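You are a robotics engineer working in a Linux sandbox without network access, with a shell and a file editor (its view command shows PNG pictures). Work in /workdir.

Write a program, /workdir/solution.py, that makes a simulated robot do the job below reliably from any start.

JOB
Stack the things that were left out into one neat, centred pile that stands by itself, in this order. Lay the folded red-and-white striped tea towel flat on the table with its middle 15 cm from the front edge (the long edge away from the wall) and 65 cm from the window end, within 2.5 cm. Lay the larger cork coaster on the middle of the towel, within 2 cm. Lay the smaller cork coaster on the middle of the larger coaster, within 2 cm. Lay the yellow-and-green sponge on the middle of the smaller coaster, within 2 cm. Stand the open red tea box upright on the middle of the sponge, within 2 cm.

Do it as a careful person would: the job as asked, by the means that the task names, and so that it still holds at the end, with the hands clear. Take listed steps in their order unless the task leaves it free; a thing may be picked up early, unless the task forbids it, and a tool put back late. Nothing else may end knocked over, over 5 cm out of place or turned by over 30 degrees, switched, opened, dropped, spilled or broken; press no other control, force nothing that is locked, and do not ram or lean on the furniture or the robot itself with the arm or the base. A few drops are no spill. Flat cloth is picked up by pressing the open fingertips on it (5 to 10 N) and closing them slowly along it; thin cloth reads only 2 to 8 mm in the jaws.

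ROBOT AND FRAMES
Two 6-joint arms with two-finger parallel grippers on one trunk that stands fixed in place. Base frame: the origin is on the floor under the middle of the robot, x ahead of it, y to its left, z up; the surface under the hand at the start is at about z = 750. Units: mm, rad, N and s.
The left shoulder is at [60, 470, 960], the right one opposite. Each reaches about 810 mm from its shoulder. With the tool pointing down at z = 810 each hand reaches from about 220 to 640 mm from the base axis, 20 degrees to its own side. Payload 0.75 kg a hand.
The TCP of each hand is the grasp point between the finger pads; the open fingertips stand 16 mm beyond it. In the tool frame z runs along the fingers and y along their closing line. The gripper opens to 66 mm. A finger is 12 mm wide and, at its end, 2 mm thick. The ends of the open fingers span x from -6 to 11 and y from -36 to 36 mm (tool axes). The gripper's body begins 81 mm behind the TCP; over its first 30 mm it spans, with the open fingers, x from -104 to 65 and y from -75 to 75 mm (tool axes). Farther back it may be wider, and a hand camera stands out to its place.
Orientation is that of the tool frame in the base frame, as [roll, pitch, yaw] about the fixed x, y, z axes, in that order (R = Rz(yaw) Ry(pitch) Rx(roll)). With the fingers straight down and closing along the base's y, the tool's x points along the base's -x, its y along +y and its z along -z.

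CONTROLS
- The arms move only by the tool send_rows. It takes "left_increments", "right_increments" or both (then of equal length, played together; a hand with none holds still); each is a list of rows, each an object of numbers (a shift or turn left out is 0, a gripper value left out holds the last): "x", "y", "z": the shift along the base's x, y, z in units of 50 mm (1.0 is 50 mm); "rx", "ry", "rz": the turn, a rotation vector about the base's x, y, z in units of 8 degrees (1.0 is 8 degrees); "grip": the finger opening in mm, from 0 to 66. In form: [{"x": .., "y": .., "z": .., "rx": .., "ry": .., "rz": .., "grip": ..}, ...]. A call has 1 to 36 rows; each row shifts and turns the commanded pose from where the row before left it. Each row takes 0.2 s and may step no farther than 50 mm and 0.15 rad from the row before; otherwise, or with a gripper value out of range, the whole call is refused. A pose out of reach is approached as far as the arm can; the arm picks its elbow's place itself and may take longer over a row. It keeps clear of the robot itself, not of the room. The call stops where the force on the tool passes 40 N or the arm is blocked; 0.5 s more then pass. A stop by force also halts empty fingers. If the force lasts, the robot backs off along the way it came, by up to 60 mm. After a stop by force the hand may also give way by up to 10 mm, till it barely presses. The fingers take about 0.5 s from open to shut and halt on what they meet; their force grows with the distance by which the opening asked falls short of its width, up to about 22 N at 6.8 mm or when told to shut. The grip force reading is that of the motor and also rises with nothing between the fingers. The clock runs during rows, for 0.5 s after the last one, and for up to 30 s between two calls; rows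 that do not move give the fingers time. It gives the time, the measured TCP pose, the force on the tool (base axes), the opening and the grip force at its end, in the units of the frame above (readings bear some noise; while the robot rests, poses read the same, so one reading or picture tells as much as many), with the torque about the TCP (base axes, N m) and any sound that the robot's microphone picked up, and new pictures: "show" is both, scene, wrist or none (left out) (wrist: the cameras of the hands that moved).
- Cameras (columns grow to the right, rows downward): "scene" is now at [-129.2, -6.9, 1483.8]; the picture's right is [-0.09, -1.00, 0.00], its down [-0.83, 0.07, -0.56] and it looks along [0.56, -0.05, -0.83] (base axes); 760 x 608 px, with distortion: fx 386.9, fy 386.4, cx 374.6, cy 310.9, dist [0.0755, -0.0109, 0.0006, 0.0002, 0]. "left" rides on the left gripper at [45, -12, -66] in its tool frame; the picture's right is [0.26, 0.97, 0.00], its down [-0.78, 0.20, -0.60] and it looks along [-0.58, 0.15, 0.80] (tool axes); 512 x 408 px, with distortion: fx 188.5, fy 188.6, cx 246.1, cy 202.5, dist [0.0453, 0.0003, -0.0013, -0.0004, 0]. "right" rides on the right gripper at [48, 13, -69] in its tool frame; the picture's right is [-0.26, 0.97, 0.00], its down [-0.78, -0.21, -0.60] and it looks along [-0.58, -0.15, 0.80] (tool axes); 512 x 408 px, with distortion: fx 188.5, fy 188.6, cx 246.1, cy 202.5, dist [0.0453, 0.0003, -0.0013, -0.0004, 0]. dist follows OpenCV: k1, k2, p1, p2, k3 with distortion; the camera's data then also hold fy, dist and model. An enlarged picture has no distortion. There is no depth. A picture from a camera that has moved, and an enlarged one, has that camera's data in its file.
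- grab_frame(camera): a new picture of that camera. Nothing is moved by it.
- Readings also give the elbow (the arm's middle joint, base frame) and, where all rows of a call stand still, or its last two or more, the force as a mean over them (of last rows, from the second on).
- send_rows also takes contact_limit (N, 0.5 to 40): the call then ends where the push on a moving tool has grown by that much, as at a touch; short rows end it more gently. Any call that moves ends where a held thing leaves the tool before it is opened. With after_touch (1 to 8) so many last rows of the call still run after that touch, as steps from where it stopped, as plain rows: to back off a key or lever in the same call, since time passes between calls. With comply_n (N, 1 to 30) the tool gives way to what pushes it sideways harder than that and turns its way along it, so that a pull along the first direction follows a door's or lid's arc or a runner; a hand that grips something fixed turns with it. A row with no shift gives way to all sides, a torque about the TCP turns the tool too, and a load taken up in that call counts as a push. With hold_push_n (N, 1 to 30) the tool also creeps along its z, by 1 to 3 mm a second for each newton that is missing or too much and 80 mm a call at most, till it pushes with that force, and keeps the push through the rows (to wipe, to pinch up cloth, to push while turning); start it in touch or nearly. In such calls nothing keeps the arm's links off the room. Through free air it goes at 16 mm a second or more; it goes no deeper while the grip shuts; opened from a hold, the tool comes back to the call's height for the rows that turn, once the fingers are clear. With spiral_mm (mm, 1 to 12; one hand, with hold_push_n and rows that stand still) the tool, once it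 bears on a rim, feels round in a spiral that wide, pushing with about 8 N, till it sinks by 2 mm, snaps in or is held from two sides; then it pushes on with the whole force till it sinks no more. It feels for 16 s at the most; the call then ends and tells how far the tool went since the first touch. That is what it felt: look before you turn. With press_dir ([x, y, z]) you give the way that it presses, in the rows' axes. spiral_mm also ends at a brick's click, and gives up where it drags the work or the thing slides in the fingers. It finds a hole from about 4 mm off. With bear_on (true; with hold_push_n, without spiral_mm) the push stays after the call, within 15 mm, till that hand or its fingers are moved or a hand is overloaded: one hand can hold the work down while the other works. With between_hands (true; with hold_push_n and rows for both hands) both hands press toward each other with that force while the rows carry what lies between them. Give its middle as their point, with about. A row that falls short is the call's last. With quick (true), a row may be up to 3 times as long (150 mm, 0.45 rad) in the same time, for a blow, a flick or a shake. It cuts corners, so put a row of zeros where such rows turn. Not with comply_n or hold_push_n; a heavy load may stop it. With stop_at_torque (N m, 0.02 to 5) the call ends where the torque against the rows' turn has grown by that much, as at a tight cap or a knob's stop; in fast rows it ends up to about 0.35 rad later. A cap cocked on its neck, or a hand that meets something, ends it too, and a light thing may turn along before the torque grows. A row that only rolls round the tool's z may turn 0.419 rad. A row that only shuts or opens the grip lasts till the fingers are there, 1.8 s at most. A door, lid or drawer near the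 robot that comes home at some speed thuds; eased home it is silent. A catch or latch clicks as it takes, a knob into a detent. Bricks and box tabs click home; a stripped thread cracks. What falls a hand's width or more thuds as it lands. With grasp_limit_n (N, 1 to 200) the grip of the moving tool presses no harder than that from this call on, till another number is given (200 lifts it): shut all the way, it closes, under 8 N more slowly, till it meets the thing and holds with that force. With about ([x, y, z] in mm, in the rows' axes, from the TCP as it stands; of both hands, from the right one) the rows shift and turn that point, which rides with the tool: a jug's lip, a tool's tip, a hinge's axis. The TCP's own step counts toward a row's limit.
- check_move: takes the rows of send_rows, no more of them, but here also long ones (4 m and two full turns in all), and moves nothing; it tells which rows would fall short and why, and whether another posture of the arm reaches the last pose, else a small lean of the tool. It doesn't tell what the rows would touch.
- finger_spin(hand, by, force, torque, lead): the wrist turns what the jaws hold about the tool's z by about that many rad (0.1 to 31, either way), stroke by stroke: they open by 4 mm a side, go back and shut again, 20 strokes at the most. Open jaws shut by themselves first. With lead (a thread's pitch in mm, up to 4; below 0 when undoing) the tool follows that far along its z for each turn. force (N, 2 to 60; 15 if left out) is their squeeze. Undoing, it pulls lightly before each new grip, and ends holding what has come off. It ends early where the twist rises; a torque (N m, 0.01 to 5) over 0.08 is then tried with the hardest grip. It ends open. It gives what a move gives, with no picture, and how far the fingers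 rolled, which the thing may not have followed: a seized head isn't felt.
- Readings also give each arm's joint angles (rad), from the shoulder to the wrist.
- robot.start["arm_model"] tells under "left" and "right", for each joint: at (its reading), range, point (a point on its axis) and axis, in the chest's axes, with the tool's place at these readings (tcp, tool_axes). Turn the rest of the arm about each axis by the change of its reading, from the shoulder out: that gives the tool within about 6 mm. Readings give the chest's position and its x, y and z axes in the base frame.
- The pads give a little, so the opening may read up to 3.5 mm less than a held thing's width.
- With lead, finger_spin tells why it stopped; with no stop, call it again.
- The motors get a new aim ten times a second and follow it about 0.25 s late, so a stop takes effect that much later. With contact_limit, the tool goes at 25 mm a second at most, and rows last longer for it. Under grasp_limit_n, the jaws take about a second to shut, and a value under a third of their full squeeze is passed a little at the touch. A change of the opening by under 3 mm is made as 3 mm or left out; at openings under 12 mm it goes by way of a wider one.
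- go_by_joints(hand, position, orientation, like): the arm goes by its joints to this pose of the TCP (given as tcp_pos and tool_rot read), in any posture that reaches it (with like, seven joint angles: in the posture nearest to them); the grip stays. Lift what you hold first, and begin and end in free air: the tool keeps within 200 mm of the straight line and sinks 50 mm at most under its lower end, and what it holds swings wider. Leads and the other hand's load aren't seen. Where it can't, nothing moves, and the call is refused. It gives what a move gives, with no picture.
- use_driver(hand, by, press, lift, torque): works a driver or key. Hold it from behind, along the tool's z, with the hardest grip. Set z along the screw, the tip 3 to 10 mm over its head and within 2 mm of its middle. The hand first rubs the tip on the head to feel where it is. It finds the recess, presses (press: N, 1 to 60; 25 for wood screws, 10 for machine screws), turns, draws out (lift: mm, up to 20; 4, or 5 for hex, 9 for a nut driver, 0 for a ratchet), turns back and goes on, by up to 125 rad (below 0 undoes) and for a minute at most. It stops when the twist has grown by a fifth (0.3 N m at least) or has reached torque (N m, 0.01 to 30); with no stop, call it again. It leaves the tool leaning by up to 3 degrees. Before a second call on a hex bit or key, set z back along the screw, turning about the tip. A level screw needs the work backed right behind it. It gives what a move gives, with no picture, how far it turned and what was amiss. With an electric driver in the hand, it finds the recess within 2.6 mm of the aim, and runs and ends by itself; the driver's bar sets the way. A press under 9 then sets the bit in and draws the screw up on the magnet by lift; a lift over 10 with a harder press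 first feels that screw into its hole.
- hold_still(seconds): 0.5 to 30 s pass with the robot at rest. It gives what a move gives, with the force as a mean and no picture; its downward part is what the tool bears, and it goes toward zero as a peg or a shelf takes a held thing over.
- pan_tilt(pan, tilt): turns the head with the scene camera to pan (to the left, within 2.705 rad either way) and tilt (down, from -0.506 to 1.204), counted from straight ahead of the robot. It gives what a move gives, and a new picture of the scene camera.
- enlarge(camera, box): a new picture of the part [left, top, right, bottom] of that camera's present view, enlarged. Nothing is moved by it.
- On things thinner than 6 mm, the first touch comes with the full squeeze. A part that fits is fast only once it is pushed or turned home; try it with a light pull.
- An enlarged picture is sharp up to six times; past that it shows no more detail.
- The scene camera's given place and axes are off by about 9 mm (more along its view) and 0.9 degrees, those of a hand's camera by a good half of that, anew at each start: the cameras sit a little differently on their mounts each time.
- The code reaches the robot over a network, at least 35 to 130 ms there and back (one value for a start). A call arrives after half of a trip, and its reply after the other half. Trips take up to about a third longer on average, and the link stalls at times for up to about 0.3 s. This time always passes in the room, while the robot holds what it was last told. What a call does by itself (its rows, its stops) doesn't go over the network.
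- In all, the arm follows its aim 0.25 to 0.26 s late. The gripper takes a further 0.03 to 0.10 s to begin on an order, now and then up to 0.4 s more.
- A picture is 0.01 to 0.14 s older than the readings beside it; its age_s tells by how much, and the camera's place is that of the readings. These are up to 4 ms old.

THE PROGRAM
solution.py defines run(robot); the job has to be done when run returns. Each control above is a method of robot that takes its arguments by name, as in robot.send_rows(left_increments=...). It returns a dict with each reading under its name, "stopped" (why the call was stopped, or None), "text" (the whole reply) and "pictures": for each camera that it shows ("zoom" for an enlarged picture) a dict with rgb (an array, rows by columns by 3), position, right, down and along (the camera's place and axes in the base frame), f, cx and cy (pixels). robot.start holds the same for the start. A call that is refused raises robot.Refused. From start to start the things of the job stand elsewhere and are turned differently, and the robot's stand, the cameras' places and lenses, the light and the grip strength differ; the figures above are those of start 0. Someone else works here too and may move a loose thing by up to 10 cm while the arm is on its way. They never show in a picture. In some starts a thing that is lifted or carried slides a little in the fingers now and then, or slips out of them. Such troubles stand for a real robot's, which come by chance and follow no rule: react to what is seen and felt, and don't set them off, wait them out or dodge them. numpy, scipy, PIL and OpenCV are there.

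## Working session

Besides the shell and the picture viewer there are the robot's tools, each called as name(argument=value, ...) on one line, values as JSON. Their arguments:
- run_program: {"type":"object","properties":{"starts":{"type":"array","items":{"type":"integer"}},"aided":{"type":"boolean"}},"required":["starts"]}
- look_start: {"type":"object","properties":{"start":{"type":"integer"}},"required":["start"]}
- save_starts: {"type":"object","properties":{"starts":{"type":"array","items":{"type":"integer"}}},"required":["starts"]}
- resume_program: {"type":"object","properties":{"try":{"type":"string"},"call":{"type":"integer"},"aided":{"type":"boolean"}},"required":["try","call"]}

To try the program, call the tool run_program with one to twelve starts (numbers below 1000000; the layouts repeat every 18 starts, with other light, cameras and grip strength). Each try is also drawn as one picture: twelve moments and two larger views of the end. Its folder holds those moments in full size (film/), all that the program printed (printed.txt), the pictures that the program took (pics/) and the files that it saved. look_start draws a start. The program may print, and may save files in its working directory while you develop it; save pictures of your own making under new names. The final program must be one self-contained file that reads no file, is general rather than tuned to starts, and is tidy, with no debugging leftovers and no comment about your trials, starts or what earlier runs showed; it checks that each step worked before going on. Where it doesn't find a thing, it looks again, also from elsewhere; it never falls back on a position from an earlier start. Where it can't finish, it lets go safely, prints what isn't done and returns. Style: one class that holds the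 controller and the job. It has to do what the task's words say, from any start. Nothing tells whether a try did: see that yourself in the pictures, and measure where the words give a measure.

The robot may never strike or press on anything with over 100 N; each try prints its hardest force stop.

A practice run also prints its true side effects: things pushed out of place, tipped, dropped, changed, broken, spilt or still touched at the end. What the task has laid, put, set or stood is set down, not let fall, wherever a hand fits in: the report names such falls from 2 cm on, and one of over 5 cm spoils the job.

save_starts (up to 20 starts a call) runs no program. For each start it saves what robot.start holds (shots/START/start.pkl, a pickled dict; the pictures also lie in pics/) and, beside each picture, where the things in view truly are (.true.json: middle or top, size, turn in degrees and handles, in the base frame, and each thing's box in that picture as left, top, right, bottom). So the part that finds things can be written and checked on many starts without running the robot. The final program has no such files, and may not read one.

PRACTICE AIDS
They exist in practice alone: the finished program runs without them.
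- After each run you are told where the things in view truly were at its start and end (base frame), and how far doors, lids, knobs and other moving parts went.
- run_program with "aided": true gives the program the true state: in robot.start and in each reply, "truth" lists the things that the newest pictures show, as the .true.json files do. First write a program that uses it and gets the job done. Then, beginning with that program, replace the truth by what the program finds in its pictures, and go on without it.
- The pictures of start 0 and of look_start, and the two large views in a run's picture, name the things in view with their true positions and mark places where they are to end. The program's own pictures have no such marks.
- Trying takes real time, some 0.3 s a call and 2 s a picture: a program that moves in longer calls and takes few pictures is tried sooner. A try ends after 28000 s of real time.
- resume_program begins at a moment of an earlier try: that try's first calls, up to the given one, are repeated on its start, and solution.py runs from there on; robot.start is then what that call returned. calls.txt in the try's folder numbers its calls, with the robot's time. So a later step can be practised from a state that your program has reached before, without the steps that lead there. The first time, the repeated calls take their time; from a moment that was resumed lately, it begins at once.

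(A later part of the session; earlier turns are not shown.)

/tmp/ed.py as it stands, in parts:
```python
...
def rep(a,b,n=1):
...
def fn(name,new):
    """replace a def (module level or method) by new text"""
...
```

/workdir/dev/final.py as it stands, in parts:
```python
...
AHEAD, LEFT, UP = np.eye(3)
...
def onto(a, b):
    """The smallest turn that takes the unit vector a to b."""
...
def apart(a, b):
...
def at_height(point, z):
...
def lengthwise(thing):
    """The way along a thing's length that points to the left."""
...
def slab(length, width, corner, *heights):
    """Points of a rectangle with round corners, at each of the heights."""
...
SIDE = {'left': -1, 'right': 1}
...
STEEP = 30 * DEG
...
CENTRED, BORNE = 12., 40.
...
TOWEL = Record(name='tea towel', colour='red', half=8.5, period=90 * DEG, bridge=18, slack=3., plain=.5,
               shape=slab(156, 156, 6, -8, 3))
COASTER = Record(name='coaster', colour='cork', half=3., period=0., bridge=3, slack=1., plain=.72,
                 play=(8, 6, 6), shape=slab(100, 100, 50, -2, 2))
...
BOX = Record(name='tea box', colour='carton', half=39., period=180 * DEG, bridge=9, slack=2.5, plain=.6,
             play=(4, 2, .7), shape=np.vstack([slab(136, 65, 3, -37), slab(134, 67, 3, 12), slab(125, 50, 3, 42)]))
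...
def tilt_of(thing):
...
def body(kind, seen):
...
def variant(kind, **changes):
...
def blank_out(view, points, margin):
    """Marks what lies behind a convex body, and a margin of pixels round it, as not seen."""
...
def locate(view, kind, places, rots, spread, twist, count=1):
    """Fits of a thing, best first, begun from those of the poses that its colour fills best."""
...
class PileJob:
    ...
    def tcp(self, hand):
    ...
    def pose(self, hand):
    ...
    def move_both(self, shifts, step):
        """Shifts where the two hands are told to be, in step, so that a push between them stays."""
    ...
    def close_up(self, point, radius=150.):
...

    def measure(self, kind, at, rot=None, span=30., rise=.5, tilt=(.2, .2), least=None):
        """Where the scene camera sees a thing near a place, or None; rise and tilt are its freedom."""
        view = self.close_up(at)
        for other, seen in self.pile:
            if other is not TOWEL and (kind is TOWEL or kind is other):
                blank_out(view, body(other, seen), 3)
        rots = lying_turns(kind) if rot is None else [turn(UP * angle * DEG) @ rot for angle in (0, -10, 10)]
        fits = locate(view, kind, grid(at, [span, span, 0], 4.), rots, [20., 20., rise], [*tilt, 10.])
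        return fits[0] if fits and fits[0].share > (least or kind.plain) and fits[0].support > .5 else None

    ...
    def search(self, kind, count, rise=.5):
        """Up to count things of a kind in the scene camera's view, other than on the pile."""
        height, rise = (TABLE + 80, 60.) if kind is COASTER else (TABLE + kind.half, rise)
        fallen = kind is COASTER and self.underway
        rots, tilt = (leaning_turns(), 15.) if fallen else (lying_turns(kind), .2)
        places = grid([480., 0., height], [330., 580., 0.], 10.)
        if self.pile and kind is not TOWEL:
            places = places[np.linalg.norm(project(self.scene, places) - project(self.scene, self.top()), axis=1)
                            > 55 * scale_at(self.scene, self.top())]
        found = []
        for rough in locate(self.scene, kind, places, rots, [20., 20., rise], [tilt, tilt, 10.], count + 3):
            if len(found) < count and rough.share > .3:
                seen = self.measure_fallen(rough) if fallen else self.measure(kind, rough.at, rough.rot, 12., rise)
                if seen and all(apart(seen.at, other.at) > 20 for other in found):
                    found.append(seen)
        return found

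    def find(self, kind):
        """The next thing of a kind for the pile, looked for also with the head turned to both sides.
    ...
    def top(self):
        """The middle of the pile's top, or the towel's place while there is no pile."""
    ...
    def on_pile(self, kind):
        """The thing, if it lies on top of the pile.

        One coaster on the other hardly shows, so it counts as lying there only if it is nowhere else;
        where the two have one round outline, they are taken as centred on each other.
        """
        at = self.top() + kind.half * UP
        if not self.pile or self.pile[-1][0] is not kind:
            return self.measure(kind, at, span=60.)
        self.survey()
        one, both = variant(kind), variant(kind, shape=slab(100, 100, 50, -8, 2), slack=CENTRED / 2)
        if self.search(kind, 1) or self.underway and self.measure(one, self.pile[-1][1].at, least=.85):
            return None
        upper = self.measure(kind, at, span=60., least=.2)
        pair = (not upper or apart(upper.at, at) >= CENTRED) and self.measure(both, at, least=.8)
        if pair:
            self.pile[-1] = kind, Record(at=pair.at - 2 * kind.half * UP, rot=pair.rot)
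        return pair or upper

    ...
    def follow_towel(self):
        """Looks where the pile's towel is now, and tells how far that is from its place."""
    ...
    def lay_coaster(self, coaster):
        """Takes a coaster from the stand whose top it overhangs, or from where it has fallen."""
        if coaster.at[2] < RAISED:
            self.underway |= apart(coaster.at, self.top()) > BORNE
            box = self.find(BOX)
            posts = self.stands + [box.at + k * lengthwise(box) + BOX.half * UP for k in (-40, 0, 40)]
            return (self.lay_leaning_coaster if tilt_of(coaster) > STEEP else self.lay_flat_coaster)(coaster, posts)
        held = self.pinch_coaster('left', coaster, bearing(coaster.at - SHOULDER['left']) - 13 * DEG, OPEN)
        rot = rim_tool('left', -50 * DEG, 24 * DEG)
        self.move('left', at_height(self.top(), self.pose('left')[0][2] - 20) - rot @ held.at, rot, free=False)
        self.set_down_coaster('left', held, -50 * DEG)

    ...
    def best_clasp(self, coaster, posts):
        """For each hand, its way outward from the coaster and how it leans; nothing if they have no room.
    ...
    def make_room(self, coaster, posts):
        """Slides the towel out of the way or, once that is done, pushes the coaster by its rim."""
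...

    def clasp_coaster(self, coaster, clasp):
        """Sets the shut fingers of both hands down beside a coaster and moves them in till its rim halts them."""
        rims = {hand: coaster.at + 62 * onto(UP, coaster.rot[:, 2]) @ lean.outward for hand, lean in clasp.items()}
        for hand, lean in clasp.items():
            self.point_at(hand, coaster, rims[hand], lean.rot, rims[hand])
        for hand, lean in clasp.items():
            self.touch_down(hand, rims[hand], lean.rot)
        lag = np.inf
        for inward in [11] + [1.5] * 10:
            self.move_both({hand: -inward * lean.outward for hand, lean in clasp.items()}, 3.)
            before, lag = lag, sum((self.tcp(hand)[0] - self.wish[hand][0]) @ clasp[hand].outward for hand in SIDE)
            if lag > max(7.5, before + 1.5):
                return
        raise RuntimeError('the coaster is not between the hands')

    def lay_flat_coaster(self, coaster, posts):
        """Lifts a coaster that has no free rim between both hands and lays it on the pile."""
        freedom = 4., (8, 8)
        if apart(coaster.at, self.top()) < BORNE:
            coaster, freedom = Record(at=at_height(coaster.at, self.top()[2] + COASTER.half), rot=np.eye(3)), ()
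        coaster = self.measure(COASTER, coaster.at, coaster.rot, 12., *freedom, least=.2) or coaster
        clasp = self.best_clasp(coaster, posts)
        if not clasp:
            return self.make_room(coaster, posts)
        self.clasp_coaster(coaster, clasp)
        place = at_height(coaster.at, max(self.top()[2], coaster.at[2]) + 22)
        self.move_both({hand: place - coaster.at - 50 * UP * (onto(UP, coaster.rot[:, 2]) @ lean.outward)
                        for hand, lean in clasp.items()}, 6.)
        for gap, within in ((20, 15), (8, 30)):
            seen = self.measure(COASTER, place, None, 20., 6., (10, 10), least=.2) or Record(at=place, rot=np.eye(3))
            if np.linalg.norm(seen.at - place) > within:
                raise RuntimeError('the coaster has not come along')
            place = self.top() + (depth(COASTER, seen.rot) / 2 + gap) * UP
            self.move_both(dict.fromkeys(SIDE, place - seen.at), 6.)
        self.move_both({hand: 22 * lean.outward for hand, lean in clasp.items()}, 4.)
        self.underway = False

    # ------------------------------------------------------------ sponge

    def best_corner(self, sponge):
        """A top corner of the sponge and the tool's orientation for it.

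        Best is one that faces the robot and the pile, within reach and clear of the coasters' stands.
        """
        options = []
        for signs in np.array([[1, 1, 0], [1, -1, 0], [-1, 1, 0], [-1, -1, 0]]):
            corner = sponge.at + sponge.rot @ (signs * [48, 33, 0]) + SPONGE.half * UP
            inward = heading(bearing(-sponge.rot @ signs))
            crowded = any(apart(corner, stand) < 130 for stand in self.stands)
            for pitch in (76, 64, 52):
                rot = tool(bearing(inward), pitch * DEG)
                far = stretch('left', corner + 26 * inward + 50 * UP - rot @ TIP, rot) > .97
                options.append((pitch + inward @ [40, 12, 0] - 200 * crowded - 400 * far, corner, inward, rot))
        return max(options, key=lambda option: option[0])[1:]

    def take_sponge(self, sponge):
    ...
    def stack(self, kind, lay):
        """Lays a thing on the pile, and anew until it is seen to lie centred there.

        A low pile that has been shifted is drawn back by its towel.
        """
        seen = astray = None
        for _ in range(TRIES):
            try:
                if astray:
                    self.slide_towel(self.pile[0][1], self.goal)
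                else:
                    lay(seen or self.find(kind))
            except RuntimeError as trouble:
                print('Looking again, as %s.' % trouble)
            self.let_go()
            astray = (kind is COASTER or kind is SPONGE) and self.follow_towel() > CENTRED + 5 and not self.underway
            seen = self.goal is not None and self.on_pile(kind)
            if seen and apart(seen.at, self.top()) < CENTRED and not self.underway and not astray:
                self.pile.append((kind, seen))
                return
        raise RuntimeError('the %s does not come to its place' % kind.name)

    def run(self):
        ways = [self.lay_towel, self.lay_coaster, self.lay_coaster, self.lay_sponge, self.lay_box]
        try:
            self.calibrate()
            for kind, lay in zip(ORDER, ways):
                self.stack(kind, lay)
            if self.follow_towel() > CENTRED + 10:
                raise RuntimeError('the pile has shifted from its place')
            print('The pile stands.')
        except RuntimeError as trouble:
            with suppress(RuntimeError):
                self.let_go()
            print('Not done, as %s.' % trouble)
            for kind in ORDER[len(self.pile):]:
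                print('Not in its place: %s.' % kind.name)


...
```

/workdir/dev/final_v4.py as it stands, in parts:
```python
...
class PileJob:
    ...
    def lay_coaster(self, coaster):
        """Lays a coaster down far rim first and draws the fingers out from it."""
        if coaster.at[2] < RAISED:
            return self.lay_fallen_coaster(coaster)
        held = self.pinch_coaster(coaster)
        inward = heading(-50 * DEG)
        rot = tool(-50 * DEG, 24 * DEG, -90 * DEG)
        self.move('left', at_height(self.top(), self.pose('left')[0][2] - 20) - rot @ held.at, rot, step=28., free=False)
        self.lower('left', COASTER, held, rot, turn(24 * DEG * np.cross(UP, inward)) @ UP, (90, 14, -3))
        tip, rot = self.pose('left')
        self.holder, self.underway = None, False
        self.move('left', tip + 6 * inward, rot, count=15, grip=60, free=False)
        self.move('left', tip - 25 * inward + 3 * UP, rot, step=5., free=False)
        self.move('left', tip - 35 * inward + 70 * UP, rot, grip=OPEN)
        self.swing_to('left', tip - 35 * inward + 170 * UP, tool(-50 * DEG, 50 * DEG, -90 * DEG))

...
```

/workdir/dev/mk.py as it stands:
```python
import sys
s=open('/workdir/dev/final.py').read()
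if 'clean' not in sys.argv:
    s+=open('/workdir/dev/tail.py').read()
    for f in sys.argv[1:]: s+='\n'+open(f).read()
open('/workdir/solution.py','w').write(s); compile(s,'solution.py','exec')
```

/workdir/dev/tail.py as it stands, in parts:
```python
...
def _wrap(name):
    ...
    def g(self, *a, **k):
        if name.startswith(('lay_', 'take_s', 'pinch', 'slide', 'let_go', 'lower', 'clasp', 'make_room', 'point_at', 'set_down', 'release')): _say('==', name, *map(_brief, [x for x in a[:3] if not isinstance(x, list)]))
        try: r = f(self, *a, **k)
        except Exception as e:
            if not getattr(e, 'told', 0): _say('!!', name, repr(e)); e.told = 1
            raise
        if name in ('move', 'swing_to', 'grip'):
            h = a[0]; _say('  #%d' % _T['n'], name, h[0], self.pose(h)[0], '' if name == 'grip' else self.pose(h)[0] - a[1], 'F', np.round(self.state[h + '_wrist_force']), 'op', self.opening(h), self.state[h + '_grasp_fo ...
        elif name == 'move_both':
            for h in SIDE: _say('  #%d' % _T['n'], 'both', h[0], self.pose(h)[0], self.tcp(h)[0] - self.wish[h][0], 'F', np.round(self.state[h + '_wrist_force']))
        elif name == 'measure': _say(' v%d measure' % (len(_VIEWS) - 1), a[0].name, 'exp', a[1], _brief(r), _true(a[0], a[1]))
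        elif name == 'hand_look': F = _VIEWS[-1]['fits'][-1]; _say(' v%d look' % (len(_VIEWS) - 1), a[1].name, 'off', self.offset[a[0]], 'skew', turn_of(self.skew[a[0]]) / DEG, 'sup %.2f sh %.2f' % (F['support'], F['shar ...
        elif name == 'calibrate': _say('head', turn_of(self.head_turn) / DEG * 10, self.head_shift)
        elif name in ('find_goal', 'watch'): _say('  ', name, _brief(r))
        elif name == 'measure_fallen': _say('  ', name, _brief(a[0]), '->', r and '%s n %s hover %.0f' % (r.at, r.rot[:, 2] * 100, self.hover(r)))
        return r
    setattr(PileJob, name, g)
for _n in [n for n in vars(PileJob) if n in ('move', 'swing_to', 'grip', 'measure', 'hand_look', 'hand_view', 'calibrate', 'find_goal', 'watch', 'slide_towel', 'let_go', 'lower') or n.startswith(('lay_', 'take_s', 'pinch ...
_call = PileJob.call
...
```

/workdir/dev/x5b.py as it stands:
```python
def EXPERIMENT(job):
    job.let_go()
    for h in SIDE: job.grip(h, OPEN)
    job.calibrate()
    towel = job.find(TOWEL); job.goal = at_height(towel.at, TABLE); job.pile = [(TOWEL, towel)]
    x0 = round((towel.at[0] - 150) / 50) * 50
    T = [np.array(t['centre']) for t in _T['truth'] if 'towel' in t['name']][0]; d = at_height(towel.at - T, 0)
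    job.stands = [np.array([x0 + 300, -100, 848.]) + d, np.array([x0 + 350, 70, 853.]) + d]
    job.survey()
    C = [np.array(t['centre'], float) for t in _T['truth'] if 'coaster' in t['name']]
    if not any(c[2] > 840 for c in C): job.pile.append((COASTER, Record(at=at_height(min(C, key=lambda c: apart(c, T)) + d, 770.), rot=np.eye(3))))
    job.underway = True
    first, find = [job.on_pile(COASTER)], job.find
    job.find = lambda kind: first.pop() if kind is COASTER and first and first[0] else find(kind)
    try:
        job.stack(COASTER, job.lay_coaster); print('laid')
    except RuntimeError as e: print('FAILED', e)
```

```bash
cd /workdir/dev; cat > /tmp/t.py <<'E'
import re,glob,numpy as np
A=lambda s:np.array(s.replace(',',' ').split(),float)
for f in sorted(glob.glob('/workdir/runs/0[3-6]*/log.txt')):
    L=open(f).read().split('\n'); on=False
    for i,l in enumerate(L):
        if l.startswith('== clasp_coaster'):
            m=re.search(r'<\[(.*?)\].*tilt (\S+?)[ >]',l); at=A(m[1]); tilt=float(m[2]); T=re.search(r'TRUE \[(.*?)\]',L[i-1]); on=bool(T); P=[]; k=0
            if on: d=at-A(T[1]); d[2]=0
        elif l.startswith('== let_go'): on=False
        elif on:
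            m=re.match(r' #\d+ both (\w) \[(.*?)\]',l)
            if m: P.append(A(m[2]))
            m=re.match(r' v(\d+) measure coaster exp \[(.*?)\] (None|<\[(.*?)\].*?>) TRUE \[(.*?)\]',l)
            if m and len(P)>=4:
                mid=[(a+b)/2 for a,b in zip(P[::2],P[1::2])]
                if k==0: base=mid[-2]
                k+=1; T=A(m[5])+d
                print(f.split('/')[3].replace('start',''),'t%.0f'%tilt,k,'read',np.round(at+mid[-1]-base-T).astype(int),'mid',np.round(mid[-1]-T).astype(int),'cam',np.round(A(m[4])-T).astype(int) if m[4] else None)
E
python3 /tmp/t.py | sed 's/  */ /g; s/\[ /[/g' | paste - - | cut -c1-200
```

```text
033_75 t0 1 read [-3 1 3] mid [0 0 -3] cam None	033_75 t0 2 read [-3 1 4] mid [0 0 -2] cam [-3 -1 6]
043_54 t1 1 read [0 -2 -1] mid [2 -1 -12] cam [-2 0 0]	043_54 t1 2 read [1 -2 -1] mid [3 -1 -12] cam [-1 1 -2]
043_54 t0 1 read [-3 -3 3] mid [-1 -1 -2] cam [-4 -1 8]	043_54 t0 2 read [-4 -2 3] mid [-1 0 -2] cam [-5 -1 8]
044_25 t12 1 read [0 0 -6] mid [2 0 -12] cam None	044_25 t12 2 read [0 0 -6] mid [2 0 -12] cam [1 1 -5]
046_58 t22 1 read [3 1 -3] mid [6 0 -11] cam [-2 0 -2]	046_58 t22 2 read [1 1 -3] mid [4 1 -11] cam None
047_9 t14 1 read [-2 -2 28] mid [1 0 23] cam [-28 -7 27]	047_9 t14 2 read [22 3 31] mid [25 4 26] cam [46 50 24]
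048_9 t15 1 read [-4 1 -2] mid [-2 1 -7] cam [-1 0 -2]	048_9 t15 2 read [-3 0 -3] mid [-2 0 -7] cam [-5 -1 -1]
052_8 t1 1 read [-3 -3 28] mid [1 -4 28] cam [-16 2 13]	052_8 t1 1 read [-2 -2 31] mid [2 -3 30] cam [-16 2 15]
052_8 t0 1 read [-2 3 -3] mid [4 2 -5] cam [-5 2 2]	052_8 t0 2 read [-3 0 -5] mid [4 -2 -6] cam [0 2 -4]
052_8 t0 1 read [-4 0 0] mid [1 0 -5] cam [-3 -1 1]	052_8 t0 2 read [-4 0 0] mid [0 0 -4] cam [-2 0 -1]
053_8 t1 1 read [-1 0 -6] mid [3 0 -8] cam [-4 1 0]	053_8 t1 2 read [-2 -3 -8] mid [3 -3 -10] cam [-4 0 -1]
053_8 t0 1 read [-5 -1 0] mid [1 0 -7] cam [-5 -1 3]	053_8 t0 2 read [-4 -1 0] mid [1 0 -8] cam [-3 0 0]
053_8 t0 1 read [-6 -1 0] mid [-3 -1 -6] cam [-3 -1 2]	053_8 t0 2 read [-7 0 0] mid [-3 -1 -6] cam [-1 0 -1]
055_87 t16 1 read [-1 -5 -3] mid [5 -2 -10] cam [-4 0 1]	055_87 t16 2 read [-1 -4 -4] mid [4 -2 -11] cam [-17 9 2]
055_87 t1 1 read [-2 3 2] mid [2 3 -3] cam [-5 0 6]	055_87 t1 2 read [-2 3 3] mid [2 3 -3] cam [-4 -2 5]
056_87 t10 1 read [-3 -1 -4] mid [3 0 -13] cam [-4 -1 1]	056_87 t10 2 read [-3 0 -4] mid [3 1 -13] cam None
058_0 t0 1 read [-10 -3 19] mid [-4 0 15] cam [-14 -2 21]	058_0 t0 2 read [-29 17 18] mid [-23 21 14] cam None
058_0 t0 1 read [-6 -2 3] mid [-1 0 -1] cam [-5 0 6]	058_0 t0 2 read [-5 -2 2] mid [0 0 -2] cam [-5 -1 7]
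058_0 t17 1 read [-1 -3 -3] mid [3 -1 -7] cam [-2 -1 0]	058_0 t17 2 read [-1 -2 -3] mid [2 0 -6] cam None
058_13 t0 1 read [-5 0 2] mid [-1 0 -3] cam [-2 -1 2]	058_13 t0 2 read [-5 0 3] mid [0 0 -3] cam [-1 0 0]
058_13 t17 1 read [-4 0 0] mid [-1 0 -9] cam [-1 -1 0]	058_13 t17 2 read [-6 1 0] mid [-2 1 -9] cam None
058_15 t0 1 read [-2 -1 2] mid [2 0 -4] cam [-2 0 0]	058_15 t0 2 read [-1 -1 1] mid [2 0 -4] cam [-1 0 0]
058_15 t18 1 read [-3 -1 -2] mid [2 1 -8] cam [-3 0 1]	058_15 t18 2 read [-3 -3 -2] mid [2 -1 -8] cam None
058_3 t10 1 read [-1 -3 3] mid [3 -3 -9] cam [-4 -1 8]	058_3 t10 2 read [0 -4 4] mid [4 -4 -8] cam [-7 2 9]
058_3 t2 1 read [-6 4 16] mid [-3 4 5] cam [-23 -1 25]	059_13 t0 1 read [-3 -2 4] mid [2 -1 -3] cam [-2 0 3]
059_13 t0 2 read [-3 -1 3] mid [1 -1 -3] cam [-1 0 2]	060_3 t0 1 read [0 0 1] mid [0 1 -11] cam [2 0 -2]
060_3 t0 2 read [0 0 1] mid [1 1 -11] cam [-17 -2 11]	060_3 t0 1 read [-1 0 4] mid [3 -1 -9] cam [-5 0 5]
060_3 t0 2 read [0 0 4] mid [4 -1 -9] cam [-4 1 6]	
```

```bash
cd /workdir/dev; cat > /tmp/t.py <<'E'
import re,glob,numpy as np
A=lambda s:np.array(s.replace(',',' ').split(),float)
for f in sorted(glob.glob('/workdir/runs/0[3-6]*/log.txt')):
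    L=open(f).read().split('\n'); on=False
    for i,l in enumerate(L):
        if l.startswith('== clasp_coaster'):
            o=re.findall(r' out \[(.*?)\]',l); on=len(o)==2; P=[]; G=[]; k=0
            if on: o=np.r_[A(o[0]),0]; o/=np.linalg.norm(o)
        elif l.startswith('== let_go'): on=False
        elif on:
            m=re.match(r' #\d+ both (\w) \[(.*?)\] \[(.*?)\]',l)
            if m: P.append(A(m[2])); G.append(A(m[3]))
            m=re.match(r' v(\d+) measure coaster exp .* TRUE \[(.*?)\]',l)
            if m and len(P)>=4:
                lag=[(a-b)@o for a,b in zip(G[::2],G[1::2])]; gap=[np.linalg.norm(a-b) for a,b in zip(P[::2],P[1::2])]
                if k==0: base=len(lag)-2
                k+=1; held=(P[-1][2]+P[-2][2])/2-A(m[2])[2]<2
                print(f.split('/')[3].replace('start',''),k,'HELD' if held else 'lost','lag %.0f>%.0f'%(lag[base],lag[-1]),'gap %+.0f'%(gap[-1]-gap[base]))
E
python3 /tmp/t.py | paste - - - - | cut -c1-200
```

```text
033_75 1 HELD lag 8>8 gap -0	033_75 2 HELD lag 8>7 gap -1	043_54 1 HELD lag 8>7 gap -1	043_54 2 HELD lag 8>6 gap -1
043_54 1 HELD lag 7>6 gap -1	043_54 2 HELD lag 7>6 gap -1	044_25 1 HELD lag 9>9 gap +1	044_25 2 HELD lag 9>8 gap +0
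046_58 1 HELD lag 7>6 gap +1	046_58 2 HELD lag 7>6 gap -0	047_9 1 lost lag 8>-0 gap -10	047_9 2 lost lag 8>-2 gap -11
048_9 1 HELD lag 6>6 gap -2	048_9 2 HELD lag 6>8 gap +0	052_8 1 lost lag 6>4 gap -3	052_8 1 lost lag 9>2 gap -7
052_8 1 HELD lag 10>10 gap +0	052_8 2 HELD lag 10>10 gap +0	052_8 1 HELD lag 8>9 gap +1	052_8 2 HELD lag 8>8 gap +0
053_8 1 HELD lag 11>11 gap +1	053_8 2 HELD lag 11>12 gap +2	053_8 1 HELD lag 14>14 gap -0	053_8 2 HELD lag 14>14 gap -0
053_8 1 HELD lag 9>8 gap -0	053_8 2 HELD lag 9>8 gap -0	055_87 1 HELD lag 8>7 gap -0	055_87 2 HELD lag 8>10 gap +1
055_87 1 HELD lag 8>8 gap -0	055_87 2 HELD lag 8>9 gap +0	056_87 1 HELD lag 11>9 gap -1	056_87 2 HELD lag 11>9 gap -1
058_0 1 lost lag 9>1 gap -8	058_0 2 lost lag 9>-1 gap -11	058_0 1 HELD lag 9>7 gap -1	058_0 2 HELD lag 9>8 gap -0
058_0 1 HELD lag 9>11 gap -1	058_0 2 HELD lag 9>12 gap -1	058_13 1 HELD lag 9>8 gap -0	058_13 2 HELD lag 9>9 gap +0
058_13 1 HELD lag 8>8 gap -0	058_13 2 HELD lag 8>7 gap -1	058_15 1 HELD lag 8>7 gap -0	058_15 2 HELD lag 8>7 gap -1
058_15 1 HELD lag 8>10 gap -0	058_15 2 HELD lag 8>10 gap -1	058_3 1 HELD lag 10>12 gap +0	058_3 2 HELD lag 10>11 gap -1
058_3 1 lost lag 8>7 gap -1	059_13 1 HELD lag 10>10 gap -0	059_13 2 HELD lag 10>10 gap +0	060_3 1 HELD lag 8>9 gap +1
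060_3 2 HELD lag 8>9 gap +2	060_3 1 HELD lag 9>9 gap -0	060_3 2 HELD lag 9>9 gap -0	
```

```bash
cd /workdir/dev; cat > /tmp/e.py <<'E'
from ed import *
rep("""            before, lag = lag, sum((self.tcp(hand)[0] - self.wish[hand][0]) @ clasp[hand].outward for hand in SIDE)
""", """            before, lag = lag, self.clasp_lag(clasp)
""")
rep("""    def clasp_coaster(self, coaster, clasp):
""", """    def clasp_lag(self, clasp):
        \"\"\"How far what lies between the hands keeps them from where they are told to be.\"\"\"
        return sum((self.tcp(hand)[0] - self.wish[hand][0]) @ lean.outward for hand, lean in clasp.items())

    def between_hands(self):
        return np.mean([self.pose(hand)[0] for hand in SIDE], 0)

    def clasp_coaster(self, coaster, clasp):
""")
fn('lay_flat_coaster', '''    def lay_flat_coaster(self, coaster, posts):
        """Lifts a coaster that has no free rim between both hands, levels it and lays it on the pile."""
        freedom = 4., (8, 8)
        if apart(coaster.at, self.top()) < BORNE:
            coaster, freedom = Record(at=at_height(coaster.at, self.top()[2] + COASTER.half), rot=np.eye(3)), ()
        coaster = self.measure(COASTER, coaster.at, coaster.rot, 12., *freedom, least=.2) or coaster
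        clasp = self.best_clasp(coaster, posts)
        if not clasp:
            return self.make_room(coaster, posts)
        self.clasp_coaster(coaster, clasp)
        rise, lift = (coaster.at - self.between_hands())[2], max((self.top() - coaster.at)[2], 0) + 22
        self.move_both({hand: UP * (lift - 50 * onto(UP, coaster.rot[:, 2])[2] @ lean.outward)
                        for hand, lean in clasp.items()}, 6.)
        for gap in (21, 8):
            if self.clasp_lag(clasp) < 4.5:
                raise RuntimeError('the coaster has not come along')
            self.move_both(dict.fromkeys(SIDE, self.top() + (gap - rise) * UP - self.between_hands()), 6.)
        self.move_both({hand: 22 * lean.outward for hand, lean in clasp.items()}, 4.)
        self.underway = False

    def lower_is_knocked(self, fallen):
        """Looks again at the pile's coaster, past the fallen one; tells whether it lies free and off centre."""
        lower, self.pile[1] = self.pile[1][1], (COASTER, fallen)
        lower = self.measure(COASTER, lower.at, span=44., least=.35) or lower
        self.pile[1] = COASTER, lower
        return apart(lower.at, self.pile[0][1].at) > CENTRED + 5 and apart(lower.at, fallen.at) > 100

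    def lay_fallen_coaster(self, coaster):
        """Lays a coaster from where it has fallen, but first the pile's coaster if that was knocked aside."""
        box = self.find(BOX)
        posts = self.stands + [box.at + k * lengthwise(box) + BOX.half * UP for k in (-40, 0, 40)]
        away = apart(coaster.at, self.top()) > BORNE
        self.underway |= away
        if away and len(self.pile) > 1 and self.lower_is_knocked(coaster):
            lower, posts = self.pile.pop(), posts + [coaster.at + 8 * UP]
            try:
                if self.best_clasp(lower[1], posts):
                    return self.lay_flat_coaster(lower[1], posts)
            finally:
                self.pile.append(lower)
            posts.pop()
        (self.lay_leaning_coaster if tilt_of(coaster) > STEEP else self.lay_flat_coaster)(coaster, posts)
''')
rep("""            self.underway |= apart(coaster.at, self.top()) > BORNE
            box = self.find(BOX)
            posts = self.stands + [box.at + k * lengthwise(box) + BOX.half * UP for k in (-40, 0, 40)]
            return (self.lay_leaning_coaster if tilt_of(coaster) > STEEP else self.lay_flat_coaster)(coaster, posts)
""", """            return self.lay_fallen_coaster(coaster)
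""")
E
PYTHONPATH=. python3 /tmp/e.py; grep -n "def lay_coaster" -A 10 final.py
```

```text
913:    def lay_coaster(self, coaster):
914-        """Takes a coaster from the stand whose top it overhangs, or from where it has fallen."""
915-        if coaster.at[2] < RAISED:
916-            return self.lay_fallen_coaster(coaster)
917-        held = self.pinch_coaster('left', coaster, bearing(coaster.at - SHOULDER['left']) - 13 * DEG, OPEN)
918-        rot = rim_tool('left', -50 * DEG, 24 * DEG)
919-        self.move('left', at_height(self.top(), self.pose('left')[0][2] - 20) - rot @ held.at, rot, free=False)
920-        self.set_down_coaster('left', held, -50 * DEG)
921-
922-    # ------------------------------------------------------------ fallen coasters
923-
```

```bash
cd /workdir/dev; python3 - <<'E'
s=open('final.py').read()
a=s.index("    def lower_is_knocked"); b=s.index("    # ------------------------------------------------------------ sponge")
s=s[:a]+'''    def recentre_lower(self, fallen, posts):
        """Looks again at the pile's coaster, which the fallen one may have hit; tells whether it was laid anew."""
        lower = self.pile.pop()[1]
        try:
            seen = self.measure(COASTER, lower.at, span=44., least=.4)
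            lower = seen if seen and apart(seen.at, fallen.at) > 25 else lower
            anew = (apart(lower.at, self.top()) > CENTRED + 5 and apart(lower.at, fallen.at) > 100
                    and self.best_clasp(lower, posts))
            if anew:
                self.lay_flat_coaster(lower, posts)
            return bool(anew)
        finally:
            self.pile, self.underway = self.pile + [(COASTER, lower)], True

    def lay_fallen_coaster(self, coaster):
        """Lays a coaster from where it has fallen, keeping clear of the coasters' stands and the tea box."""
        box = self.find(BOX)
        posts = self.stands + [box.at + k * lengthwise(box) + BOX.half * UP for k in (-40, 0, 40)]
        if apart(coaster.at, self.top()) > BORNE:
            self.underway = True
            if len(self.pile) > 1 and self.recentre_lower(coaster, posts + [coaster.at + 8 * UP]):
                return
        (self.lay_leaning_coaster if tilt_of(coaster) > STEEP else self.lay_flat_coaster)(coaster, posts)

'''+s[b:]
s=s.replace("""            if self.follow_towel() > CENTRED + 10:
                raise RuntimeError('the pile has shifted from its place')
""","""            steps = [apart(a.at, b.at) for (_, a), (_, b) in zip(self.pile, self.pile[1:])]
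            if self.follow_towel() > CENTRED + 10 or max(steps) > CENTRED + 8:
                raise RuntimeError('the pile has shifted from its place')
""")
open('final.py','w').write(s)
E
sed -i "s/n.startswith(('lay_', 'take_s', 'pinch', 'clasp_c'/n.startswith(('lay_', 'recentre', 'take_s', 'pinch', 'clasp_c'/; s/name.startswith(('lay_', 'take_s', 'pinch', 'slide', 'let_go', 'lower', 'clasp',/name.startswith(('lay_', 'recentre', 'take_s', 'pinch', 'slide', 'let_go', 'lower', 'clasp',/" tail.py
sed -i 's/job.pile.append((COASTER, Record(at=at_height(min(C, key=lambda c: apart(c, T)) + d, 770.), rot=np.eye(3))))/job.pile.append((COASTER, Record(at=at_height(towel.at, 770.), rot=np.eye(3))))/' x5b.py
python3 mk.py x5b.py
```

```text
(no output)
```

resume_program(try="058_start3", call=100, aided=true)

```text
start 3: the program ran to its end; ended at 530 s after 370 calls; force stops 0; side effects: none; picture: runs/061_start3/film.png
truly, at the start (base frame, mm): folded tea towel middle [375.0, 234.0, 758.0], turned -168.0 degrees; table top [630.0, 150.0, 750.0], turned -90.0 degrees; coaster middle [550.0, -100.0, 848.0], turned -90.0 degrees; coaster middle [600.0, 70.0, 853.0], turned -90.0 degrees; sponge middle [616.0, 193.0, 766.0]; tea box middle [370.0, -247.0, 789.0], turned -90.0 degrees; mug middle [560.0, -82.0, 797.0], turned 90.0 degrees; blue ice cream ball middle [613.0, -220.0, 779.0], turned -10.0 degrees; green ice cream ball middle [631.0, -188.0, 779.0], turned -50.0 degrees; milk jug middle [618.0, 70.0, 800.0], turned 0.0 degrees; mug middle [570.0, 445.0, 797.0], turned 110.0 degrees; blue ice cream ball middle [630.0, -208.0, 767.0], turned 110.0 degrees; small bowl middle [650.0, -220.0, 773.0], turned -90.0 degrees; green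 ice cream ball middle [650.0, -220.0, 767.0], turned -90.0 degrees; green ice cream ball middle [668.0, -188.0, 779.0], turned -90.0 degrees; green ice cream ball middle [649.0, -245.0, 767.0], turned -50.0 degrees
truly, at the end (base frame, mm): folded tea towel middle [410.0, 49.0, 758.0], turned 178.0 degrees; table top [630.0, 150.0, 750.0], turned -90.0 degrees; coaster middle [408.0, 59.0, 775.0], turned 180.0 degrees; coaster middle [378.0, 103.0, 770.0], turned -93.0 degrees; sponge middle [616.0, 193.0, 766.0]; tea box middle [389.0, -199.0, 789.0], turned -93.0 degrees; mug middle [570.0, 445.0, 797.0], turned 110.0 degrees; tall glass middle [590.0, 550.0, 825.0], turned -90.0 degrees; cocoa biscuit middle [605.0, -459.0, 761.0], turned -90.0 degrees; cocoa biscuit middle [605.0, -511.0, 761.0], turned -86.0 degrees; pint glass middle [569.0, 661.0, 825.0], turned -90.0 degrees; side plate middle [625.0, -485.0, 760.0], turned -90.0 degrees; cocoa biscuit middle [645.0, -459.0, 761.0], turned -94.0 degrees
Looking again, as the coaster does not lie as it seemed to.
Looking again, as the coaster has not come along.
Looking again, as the coaster is not where it was.
Looking again, as the coaster is not where it was.
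Looking again, as the coaster is not where it was.
Looking again, as the coaster is not where it was.
Looking again, as the coaster is not where it was.
Looking again, as the coaster is not where it was.
Looking again, as the coaster is not where it was.
Looking again, as the coaster is not where it was.
FAILED the coaster does not come to its place
```

```bash
cd /workdir; grep -v 'move \|swing_to\|grip\|both\|measure_fallen\|tea box' runs/061_start3/log.txt | grep -v 'None' | cut -c1-175 | head -75
```

```text
== let_go
head [-0.8 -3.3 -7.3] [0. 0. 0.6]
 v8 measure tea towel exp [400.7 45.2 758.6] <[400.3 43.2 758.5] yaw 1 tilt 0.3 sup 0.55 sh 0.55> TRUE [397.0, 48.0, 758.0] yaw 180.0 tilt 0
 v11 measure coaster exp [444.4 -23.2 778.7] <[451.1 -23.8 767.5] yaw -23 tilt 76.4 sup 1.00 sh 0.80> TRUE [451.0, -17.0, 770.0] yaw -172.0 tilt 180
 v12 measure coaster exp [444.4 -23.2 778.7] <[453.8 -23.9 768.3] yaw -176 tilt 0.2 sup 1.00 sh 0.80> TRUE [451.0, -17.0, 770.0] yaw -172.0 tilt 180
 v14 measure coaster exp [375.5 59.2 776.6] <[376.5 58.6 771.8] yaw 41 tilt 69.7 sup 0.99 sh 0.55> TRUE [379.0, 66.0, 770.0] yaw -88.0 tilt 0
 v15 measure coaster exp [375.5 59.2 776.6] <[376.1 58.4 777.1] yaw -152 tilt 1.4 sup 0.98 sh 0.53> TRUE [379.0, 66.0, 770.0] yaw -88.0 tilt 0
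== lay_coaster <[376.1 58.4 777.1] yaw -152 tilt 1.4 sup 0.98 sh 0.53>
== lay_fallen_coaster <[376.1 58.4 777.1] yaw -152 tilt 1.4 sup 0.98 sh 0.53>
== lay_flat_coaster <[376.1 58.4 777.1] yaw -152 tilt 1.4 sup 0.98 sh 0.53>
 v18 measure coaster exp [376.1 58.4 776. ] <[376.8 58.6 775.9] yaw -0 tilt 0.1 sup 0.98 sh 0.53> TRUE [379.0, 66.0, 770.0] yaw -88.0 tilt 0
== clasp_coaster <[376.8 58.6 775.9] yaw -0 tilt 0.1 sup 0.98 sh 0.53> l out [0. 1.] z [0. -53. -84.8] w 12 r out [0. -1.] z [0. 20.8 -97.8] w 12
== point_at left <[376.8 58.6 775.9] yaw -0 tilt 0.1 sup 0.98 sh 0.53> [376.8 120.6 775.8]
!! hand_look RuntimeError('the coaster does not lie as it seemed to')
== let_go
 v20 measure tea towel exp [400.3 43.2 758.5] <[400.1 43.3 758.5] yaw 1 tilt 0.6 sup 0.56 sh 0.56> TRUE [397.0, 48.0, 758.0] yaw 180.0 tilt 0
 v22 measure coaster exp [375.2 59.2 777.3] <[376.9 58.7 771. ] yaw 41 tilt 69.7 sup 0.99 sh 0.55> TRUE [379.0, 66.0, 770.0] yaw -88.0 tilt 0
 v23 measure coaster exp [375.2 59.2 777.3] <[375.5 58.2 778. ] yaw -165 tilt 1.5 sup 0.99 sh 0.53> TRUE [379.0, 66.0, 770.0] yaw -88.0 tilt 0
 v25 measure coaster exp [443.4 -23.2 780. ] <[450.9 -23.8 767.8] yaw -23 tilt 76.4 sup 1.00 sh 0.80> TRUE [451.0, -17.0, 770.0] yaw -172.0 tilt 180
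 v26 measure coaster exp [443.4 -23.2 780. ] <[453.7 -23.9 768.4] yaw -177 tilt 0.3 sup 1.00 sh 0.81> TRUE [451.0, -17.0, 770.0] yaw -172.0 tilt 180
== lay_coaster <[453.7 -23.9 768.4] yaw -177 tilt 0.3 sup 1.00 sh 0.81>
== lay_fallen_coaster <[453.7 -23.9 768.4] yaw -177 tilt 0.3 sup 1.00 sh 0.81>
== recentre_lower <[453.7 -23.9 768.4] yaw -177 tilt 0.3 sup 1.00 sh 0.81>
 v29 measure coaster exp [400.3 43.2 770. ] <[380.5 59.4 770. ] yaw -1 tilt 0.0 sup 0.98 sh 0.98> TRUE [379.0, 66.0, 770.0] yaw -88.0 tilt 0
== lay_flat_coaster <[380.5 59.4 770. ] yaw -1 tilt 0.0 sup 0.98 sh 0.98>
 v30 measure coaster exp [380.5 59.4 770. ] <[380.4 59.4 770. ] yaw -9 tilt 0.0 sup 0.98 sh 0.98> TRUE [379.0, 66.0, 770.0] yaw -88.0 tilt 0
== clasp_coaster <[380.4 59.4 770. ] yaw -9 tilt 0.0 sup 0.98 sh 0.98> l out [0.3 1. ] z [-13.7 -51.2 -84.8] w 12 r out [-0.3 -1. ] z [5.4 20.1 -97.8] w 12
== point_at left <[380.4 59.4 770. ] yaw -9 tilt 0.0 sup 0.98 sh 0.98> [396.5 119.3 770. ]
 v31 look coaster off [-7.7 8.4 -8.4] skew [-1.3 4. -0. ] sup 0.94 sh 0.94 mount 0.66 [-0.3 -1.2 9.5]
 v32 look coaster off [-14.3 8.4 -7.1] skew [-1. 4.8 0. ] sup 0.88 sh 0.71 mount 0.66 [-0.3 -1.2 9.5]
== point_at right <[380.4 59.4 770. ] yaw -9 tilt 0.0 sup 0.98 sh 0.98> [364.4 -0.5 770.1]
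 v33 look coaster off [0.9 -2.8 -4.1] skew [1.2 -1.6 0. ] sup 0.99 sh 0.99 mount 0.63 [5.7 3.1 -3.8]
 v34 look coaster off [1.7 -1.3 -3.3] skew [1.4 -1.9 0. ] sup 1.00 sh 0.67 mount 0.63 [5.7 3.1 -3.8]
== let_go
 v35 measure tea towel exp [400.3 43.2 758.5] <[400.5 37.6 758.5] yaw 1 tilt 0.6 sup 0.56 sh 0.56> TRUE [398.0, 42.0, 758.0] yaw 180.0 tilt 0
 v39 measure coaster exp [409.7 -23.2 817.6] <[450.5 -28.1 768.9] yaw -24 tilt 76.7 sup 0.83 sh 0.83> TRUE [452.0, -22.0, 770.0] yaw -172.0 tilt 180
 v40 measure coaster exp [409.7 -23.2 817.6] <[453. -28.2 769.8] yaw 168 tilt 0.1 sup 0.81 sh 0.81> TRUE [452.0, -22.0, 770.0] yaw -172.0 tilt 180
 v44 measure coaster exp [408.3 -23. 819.4] <[450.6 -28.1 768.8] yaw -18 tilt 76.6 sup 0.83 sh 0.83> TRUE [452.0, -22.0, 770.0] yaw -172.0 tilt 180
 v45 measure coaster exp [408.3 -23. 819.4] <[453.4 -28.2 769.3] yaw -170 tilt 0.1 sup 0.83 sh 0.83> TRUE [452.0, -22.0, 770.0] yaw -172.0 tilt 180
 v51 measure coaster exp [441.2 -27.3 783.2] <[450.4 -28. 769.1] yaw -0 tilt 76.7 sup 0.83 sh 0.83> TRUE [452.0, -22.0, 770.0] yaw -172.0 tilt 180
 v52 measure coaster exp [441.2 -27.3 783.2] <[453.9 -28.3 768.8] yaw -170 tilt 0.1 sup 0.83 sh 0.83> TRUE [452.0, -22.0, 770.0] yaw -172.0 tilt 180
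== lay_coaster <[453.9 -28.3 768.8] yaw -170 tilt 0.1 sup 0.83 sh 0.83>
== lay_fallen_coaster <[453.9 -28.3 768.8] yaw -170 tilt 0.1 sup 0.83 sh 0.83>
== recentre_lower <[453.9 -28.3 768.8] yaw -170 tilt 0.1 sup 0.83 sh 0.83>
 v55 measure coaster exp [380.7 53.8 770. ] <[399.7 45.4 770. ] yaw -0 tilt 0.2 sup 0.71 sh 0.71> TRUE [397.0, 52.0, 773.0] yaw -85.0 tilt 4
== lay_flat_coaster <[453.9 -28.3 768.8] yaw -170 tilt 0.1 sup 0.83 sh 0.83>
 v56 measure coaster exp [453.9 -28.3 768.8] <[454. -28.3 768.6] yaw -177 tilt 0.2 sup 0.99 sh 0.83> TRUE [452.0, -22.0, 770.0] yaw -172.0 tilt 180
== clasp_coaster <[454. -28.3 768.6] yaw -177 tilt 0.2 sup 0.99 sh 0.83> l out [0.9 0.5] z [1.9 -44.9 -89.4] w 0 r out [-0.9 -0.5] z [54.7 11.2 -83. ] w 3
== point_at left <[454. -28.3 768.6] yaw -177 tilt 0.2 sup 0.99 sh 0.83> [507.7 2.7 768.8]
 v57 look coaster off [-1.6 7.4 -10.1] skew [-0.9 2.9 0. ] sup 1.00 sh 0.65 mount 0.66 [-0.3 -1.2 9.5]
 v58 look coaster off [-9.8 8.2 -4. ] skew [-1.5 4.8 0. ] sup 0.97 sh 0.72 mount 0.66 [-0.3 -1.2 9.5]
== point_at right <[454. -28.3 768.6] yaw -177 tilt 0.2 sup 0.99 sh 0.83> [400.3 -59.3 768.3]
 v59 look coaster off [9.3 -8.8 -1.7] skew [0.4 -2.3 -0. ] sup 0.84 sh 0.84 mount 0.63 [5.7 3.1 -3.8]
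 v60 look coaster off [6.8 -5.4 -0.4] skew [1.6 -1. -0. ] sup 0.96 sh 0.64 mount 0.63 [5.7 3.1 -3.8]
== let_go
 v61 measure tea towel exp [400.5 37.6 758.5] <[412.4 39.6 758.4] yaw -1 tilt 0.6 sup 0.58 sh 0.58> TRUE [410.0, 49.0, 758.0] yaw 178.0 tilt 0
 v65 measure coaster exp [411.9 47.4 775.9] <[373.1 98.3 775.6] yaw 2 tilt 0.2 sup 0.98 sh 0.68> TRUE [408.0, 58.0, 775.0] yaw -177.0 tilt 174
== lay_coaster <[373.1 98.3 775.6] yaw 2 tilt 0.2 sup 0.98 sh 0.68>
== lay_fallen_coaster <[373.1 98.3 775.6] yaw 2 tilt 0.2 sup 0.98 sh 0.68>
== recentre_lower <[373.1 98.3 775.6] yaw 2 tilt 0.2 sup 0.98 sh 0.68>
== lay_flat_coaster <[373.1 98.3 775.6] yaw 2 tilt 0.2 sup 0.98 sh 0.68>
 v70 measure coaster exp [373.1 98.3 775.6] <[374.1 98.6 774.2] yaw 2 tilt 0.9 sup 0.98 sh 0.68> TRUE [376.0, 106.0, 770.0] yaw -93.0 tilt 0
== clasp_coaster <[374.1 98.6 774.2] yaw 2 tilt 0.9 sup 0.98 sh 0.68> l out [-0.3 1. ] z [9.7 -36.2 -92.7] w 12 r out [0.3 -1. ] z [-9.7 36.2 -92.7] w 12
== point_at left <[374.1 98.6 774.2] yaw 2 tilt 0.9 sup 0.98 sh 0.68> [358.1 158.5 773.3]
 v71 look coaster off [-2.1 2. -5.9] skew [-2.6 2.8 -0. ] sup 0.71 sh 0.71 mount 0.66 [-0.3 -1.2 9.5]
 v72 look coaster off [-9.4 1.3 -3.8] skew [-3.1 3.6 -0. ] sup 0.61 sh 0.48 mount 0.66 [-0.3 -1.2 9.5]
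== point_at right <[374.1 98.6 774.2] yaw 2 tilt 0.9 sup 0.98 sh 0.68> [390.2 38.7 775. ]
 v73 look coaster off [1.2 -0.9 -6.9] skew [1.2 -1.4 0. ] sup 0.69 sh 0.69 mount 0.69 [6.1 3.8 -3.7]
 v74 look coaster off [2.1 0.7 -7.5] skew [0.8 -1.6 0. ] sup 0.84 sh 0.63 mount 0.69 [6.1 3.8 -3.7]
!! lay_flat_coaster RuntimeError('the coaster has not come along')
== let_go
 v75 measure tea towel exp [412.4 39.6 758.4] <[412.8 39.6 758.2] yaw -1 tilt 0.6 sup 0.59 sh 0.59> TRUE [410.0, 49.0, 758.0] yaw 178.0 tilt 0
 v79 measure coaster exp [325.8 79. 854. ] <[373.2 95.1 774. ] yaw -8 tilt 70.6 sup 0.98 sh 0.66> TRUE [378.0, 103.0, 770.0] yaw -93.0 tilt 0
 v80 measure coaster exp [325.8 79. 854. ] <[373.8 95.2 777.6] yaw -165 tilt 1.7 sup 0.99 sh 0.66> TRUE [378.0, 103.0, 770.0] yaw -93.0 tilt 0
 v84 measure coaster exp [325.7 79.1 854. ] <[373.1 95.1 774.1] yaw -16 tilt 70.6 sup 0.98 sh 0.66> TRUE [378.0, 103.0, 770.0] yaw -93.0 tilt 0
```

```bash
cd /workdir/dev; python3 - <<'E'
s=open('final.py').read()
a=s.index("    def recentre_lower"); b=s.index("    def lay_fallen_coaster")
open('final.py','w').write(s[:a]+s[b:])
E
cat > /tmp/e.py <<'E'
from ed import *
fn('lay_fallen_coaster', '''    def lay_fallen_coaster(self, coaster):
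        """Lays a coaster from where it lies, after a look at the pile's coaster, which its fall may have shifted."""
        box = self.find(BOX)
        posts = self.stands + [box.at + k * lengthwise(box) + BOX.half * UP for k in (-40, 0, 40)]
        if apart(coaster.at, self.top()) > BORNE:
            self.underway = True
            for kind, lower in self.pile[1:]:
                self.pile[1] = kind, self.measure(kind, lower.at, span=44., least=.35, beside=[coaster]) or lower
        (self.lay_leaning_coaster if tilt_of(coaster) > STEEP else self.lay_flat_coaster)(coaster, posts)
''')
rep('''    def measure(self, kind, at, rot=None, span=30., rise=.5, tilt=(.2, .2), least=None):
        """Where the scene camera sees a thing near a place, or None; rise and tilt are its freedom."""
        view = self.close_up(at)
        for other, seen in self.pile:
            if other is not TOWEL and (kind is TOWEL or kind is other):
                blank_out(view, body(other, seen), 3)
''','''    def measure(self, kind, at, rot=None, span=30., rise=.5, tilt=(.2, .2), least=None, others=None):
        """Where the scene camera sees a thing near a place, or None; rise and tilt are its freedom.

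        Those of the other things, by default the pile's, that cover it or look like it are left out of the picture.
        """
        view = self.close_up(at)
        for other, seen in self.pile if others is None else others:
            if other is not TOWEL and (kind is TOWEL or kind is other):
                blank_out(view, body(other, seen), 3)
''')
rep("""                self.pile[1] = kind, self.measure(kind, lower.at, span=44., least=.35, beside=[coaster]) or lower
""","""                seen = self.measure(kind, lower.at, span=44., least=.35, others=[(kind, coaster)])
                self.pile[1] = kind, seen or lower
""")
rep("""        one, both = variant(kind), variant(kind, shape=slab(100, 100, 50, -8, 2), slack=CENTRED / 2)
        if self.search(kind, 1) or self.underway and self.measure(one, self.pile[-1][1].at, least=.85):
            return None
""","""        if self.search(kind, 1) or self.underway and self.measure(kind, self.pile[-1][1].at, least=.85, others=[]):
            return None
        both = variant(kind, shape=slab(100, 100, 50, -8, 2), slack=CENTRED / 2)
""")
rep("""        found = []
        for rough in locate(""","""        found, laid = [], [seen for other, seen in self.pile[1:] if other is kind]
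        for rough in locate(""")
rep("all(apart(seen.at, other.at) > 20 for other in found)", "all(apart(seen.at, other.at) > BORNE for other in found + laid)")
rep('''        """Lifts a coaster that has no free rim between both hands, levels it and lays it on the pile."""
''','''        """Lifts a coaster that has no free rim between both hands, levels it and lays it on the pile.

        If it is centred on the other one already, that comes along, and both go to the towel's middle.
        """
''')
rep("""        self.clasp_coaster(coaster, clasp)
        rise, lift = (coaster.at - self.between_hands())[2], max((self.top() - coaster.at)[2], 0) + 22
""","""        self.clasp_coaster(coaster, clasp)
        place = self.top() if apart(coaster.at, self.top()) > CENTRED else at_height(self.pile[0][1].at, self.top()[2])
        rise, lift = (coaster.at - self.between_hands())[2], max((place - coaster.at)[2], 0) + 22
""")
rep("dict.fromkeys(SIDE, self.top() + (gap - rise) * UP - self.between_hands())","dict.fromkeys(SIDE, place + (gap - rise) * UP - self.between_hands())")
rep("""            if seen and apart(seen.at, self.top()) < CENTRED and not self.underway and not astray:
""","""            unsettled = kind is COASTER and (self.underway or apart(self.top(), self.pile[0][1].at) > CENTRED + 5)
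            if seen and apart(seen.at, self.top()) < CENTRED and not unsettled and not astray:
""")
rep("""            steps = [apart(a.at, b.at) for (_, a), (_, b) in zip(self.pile, self.pile[1:])]
            if self.follow_towel() > CENTRED + 10 or max(steps) > CENTRED + 8:
""","""            if self.follow_towel() > CENTRED + 10:
""")
E
PYTHONPATH=. python3 /tmp/e.py; awk 'length>120' final.py; grep -n "underway" final.py; python3 mk.py x5b.py
```

```text
412:    A coaster is underway from when it leaves its stand until it is set down; falling doesn't count.
427:        self.underway = False
695:        fallen = kind is COASTER and self.underway
721:            self.underway |= kind is COASTER
746:        if self.search(kind, 1) or self.underway and self.measure(kind, self.pile[-1][1].at, least=.85, others=[]):
901:        self.underway = True
910:        self.holder, self.underway = None, False
1075:        self.underway = False
1082:            self.underway = True
1212:            astray = (kind is COASTER or kind is SPONGE) and self.follow_towel() > CENTRED + 5 and not self.underway
1214:            unsettled = kind is COASTER and (self.underway or apart(self.top(), self.pile[0][1].at) > CENTRED + 5)
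```

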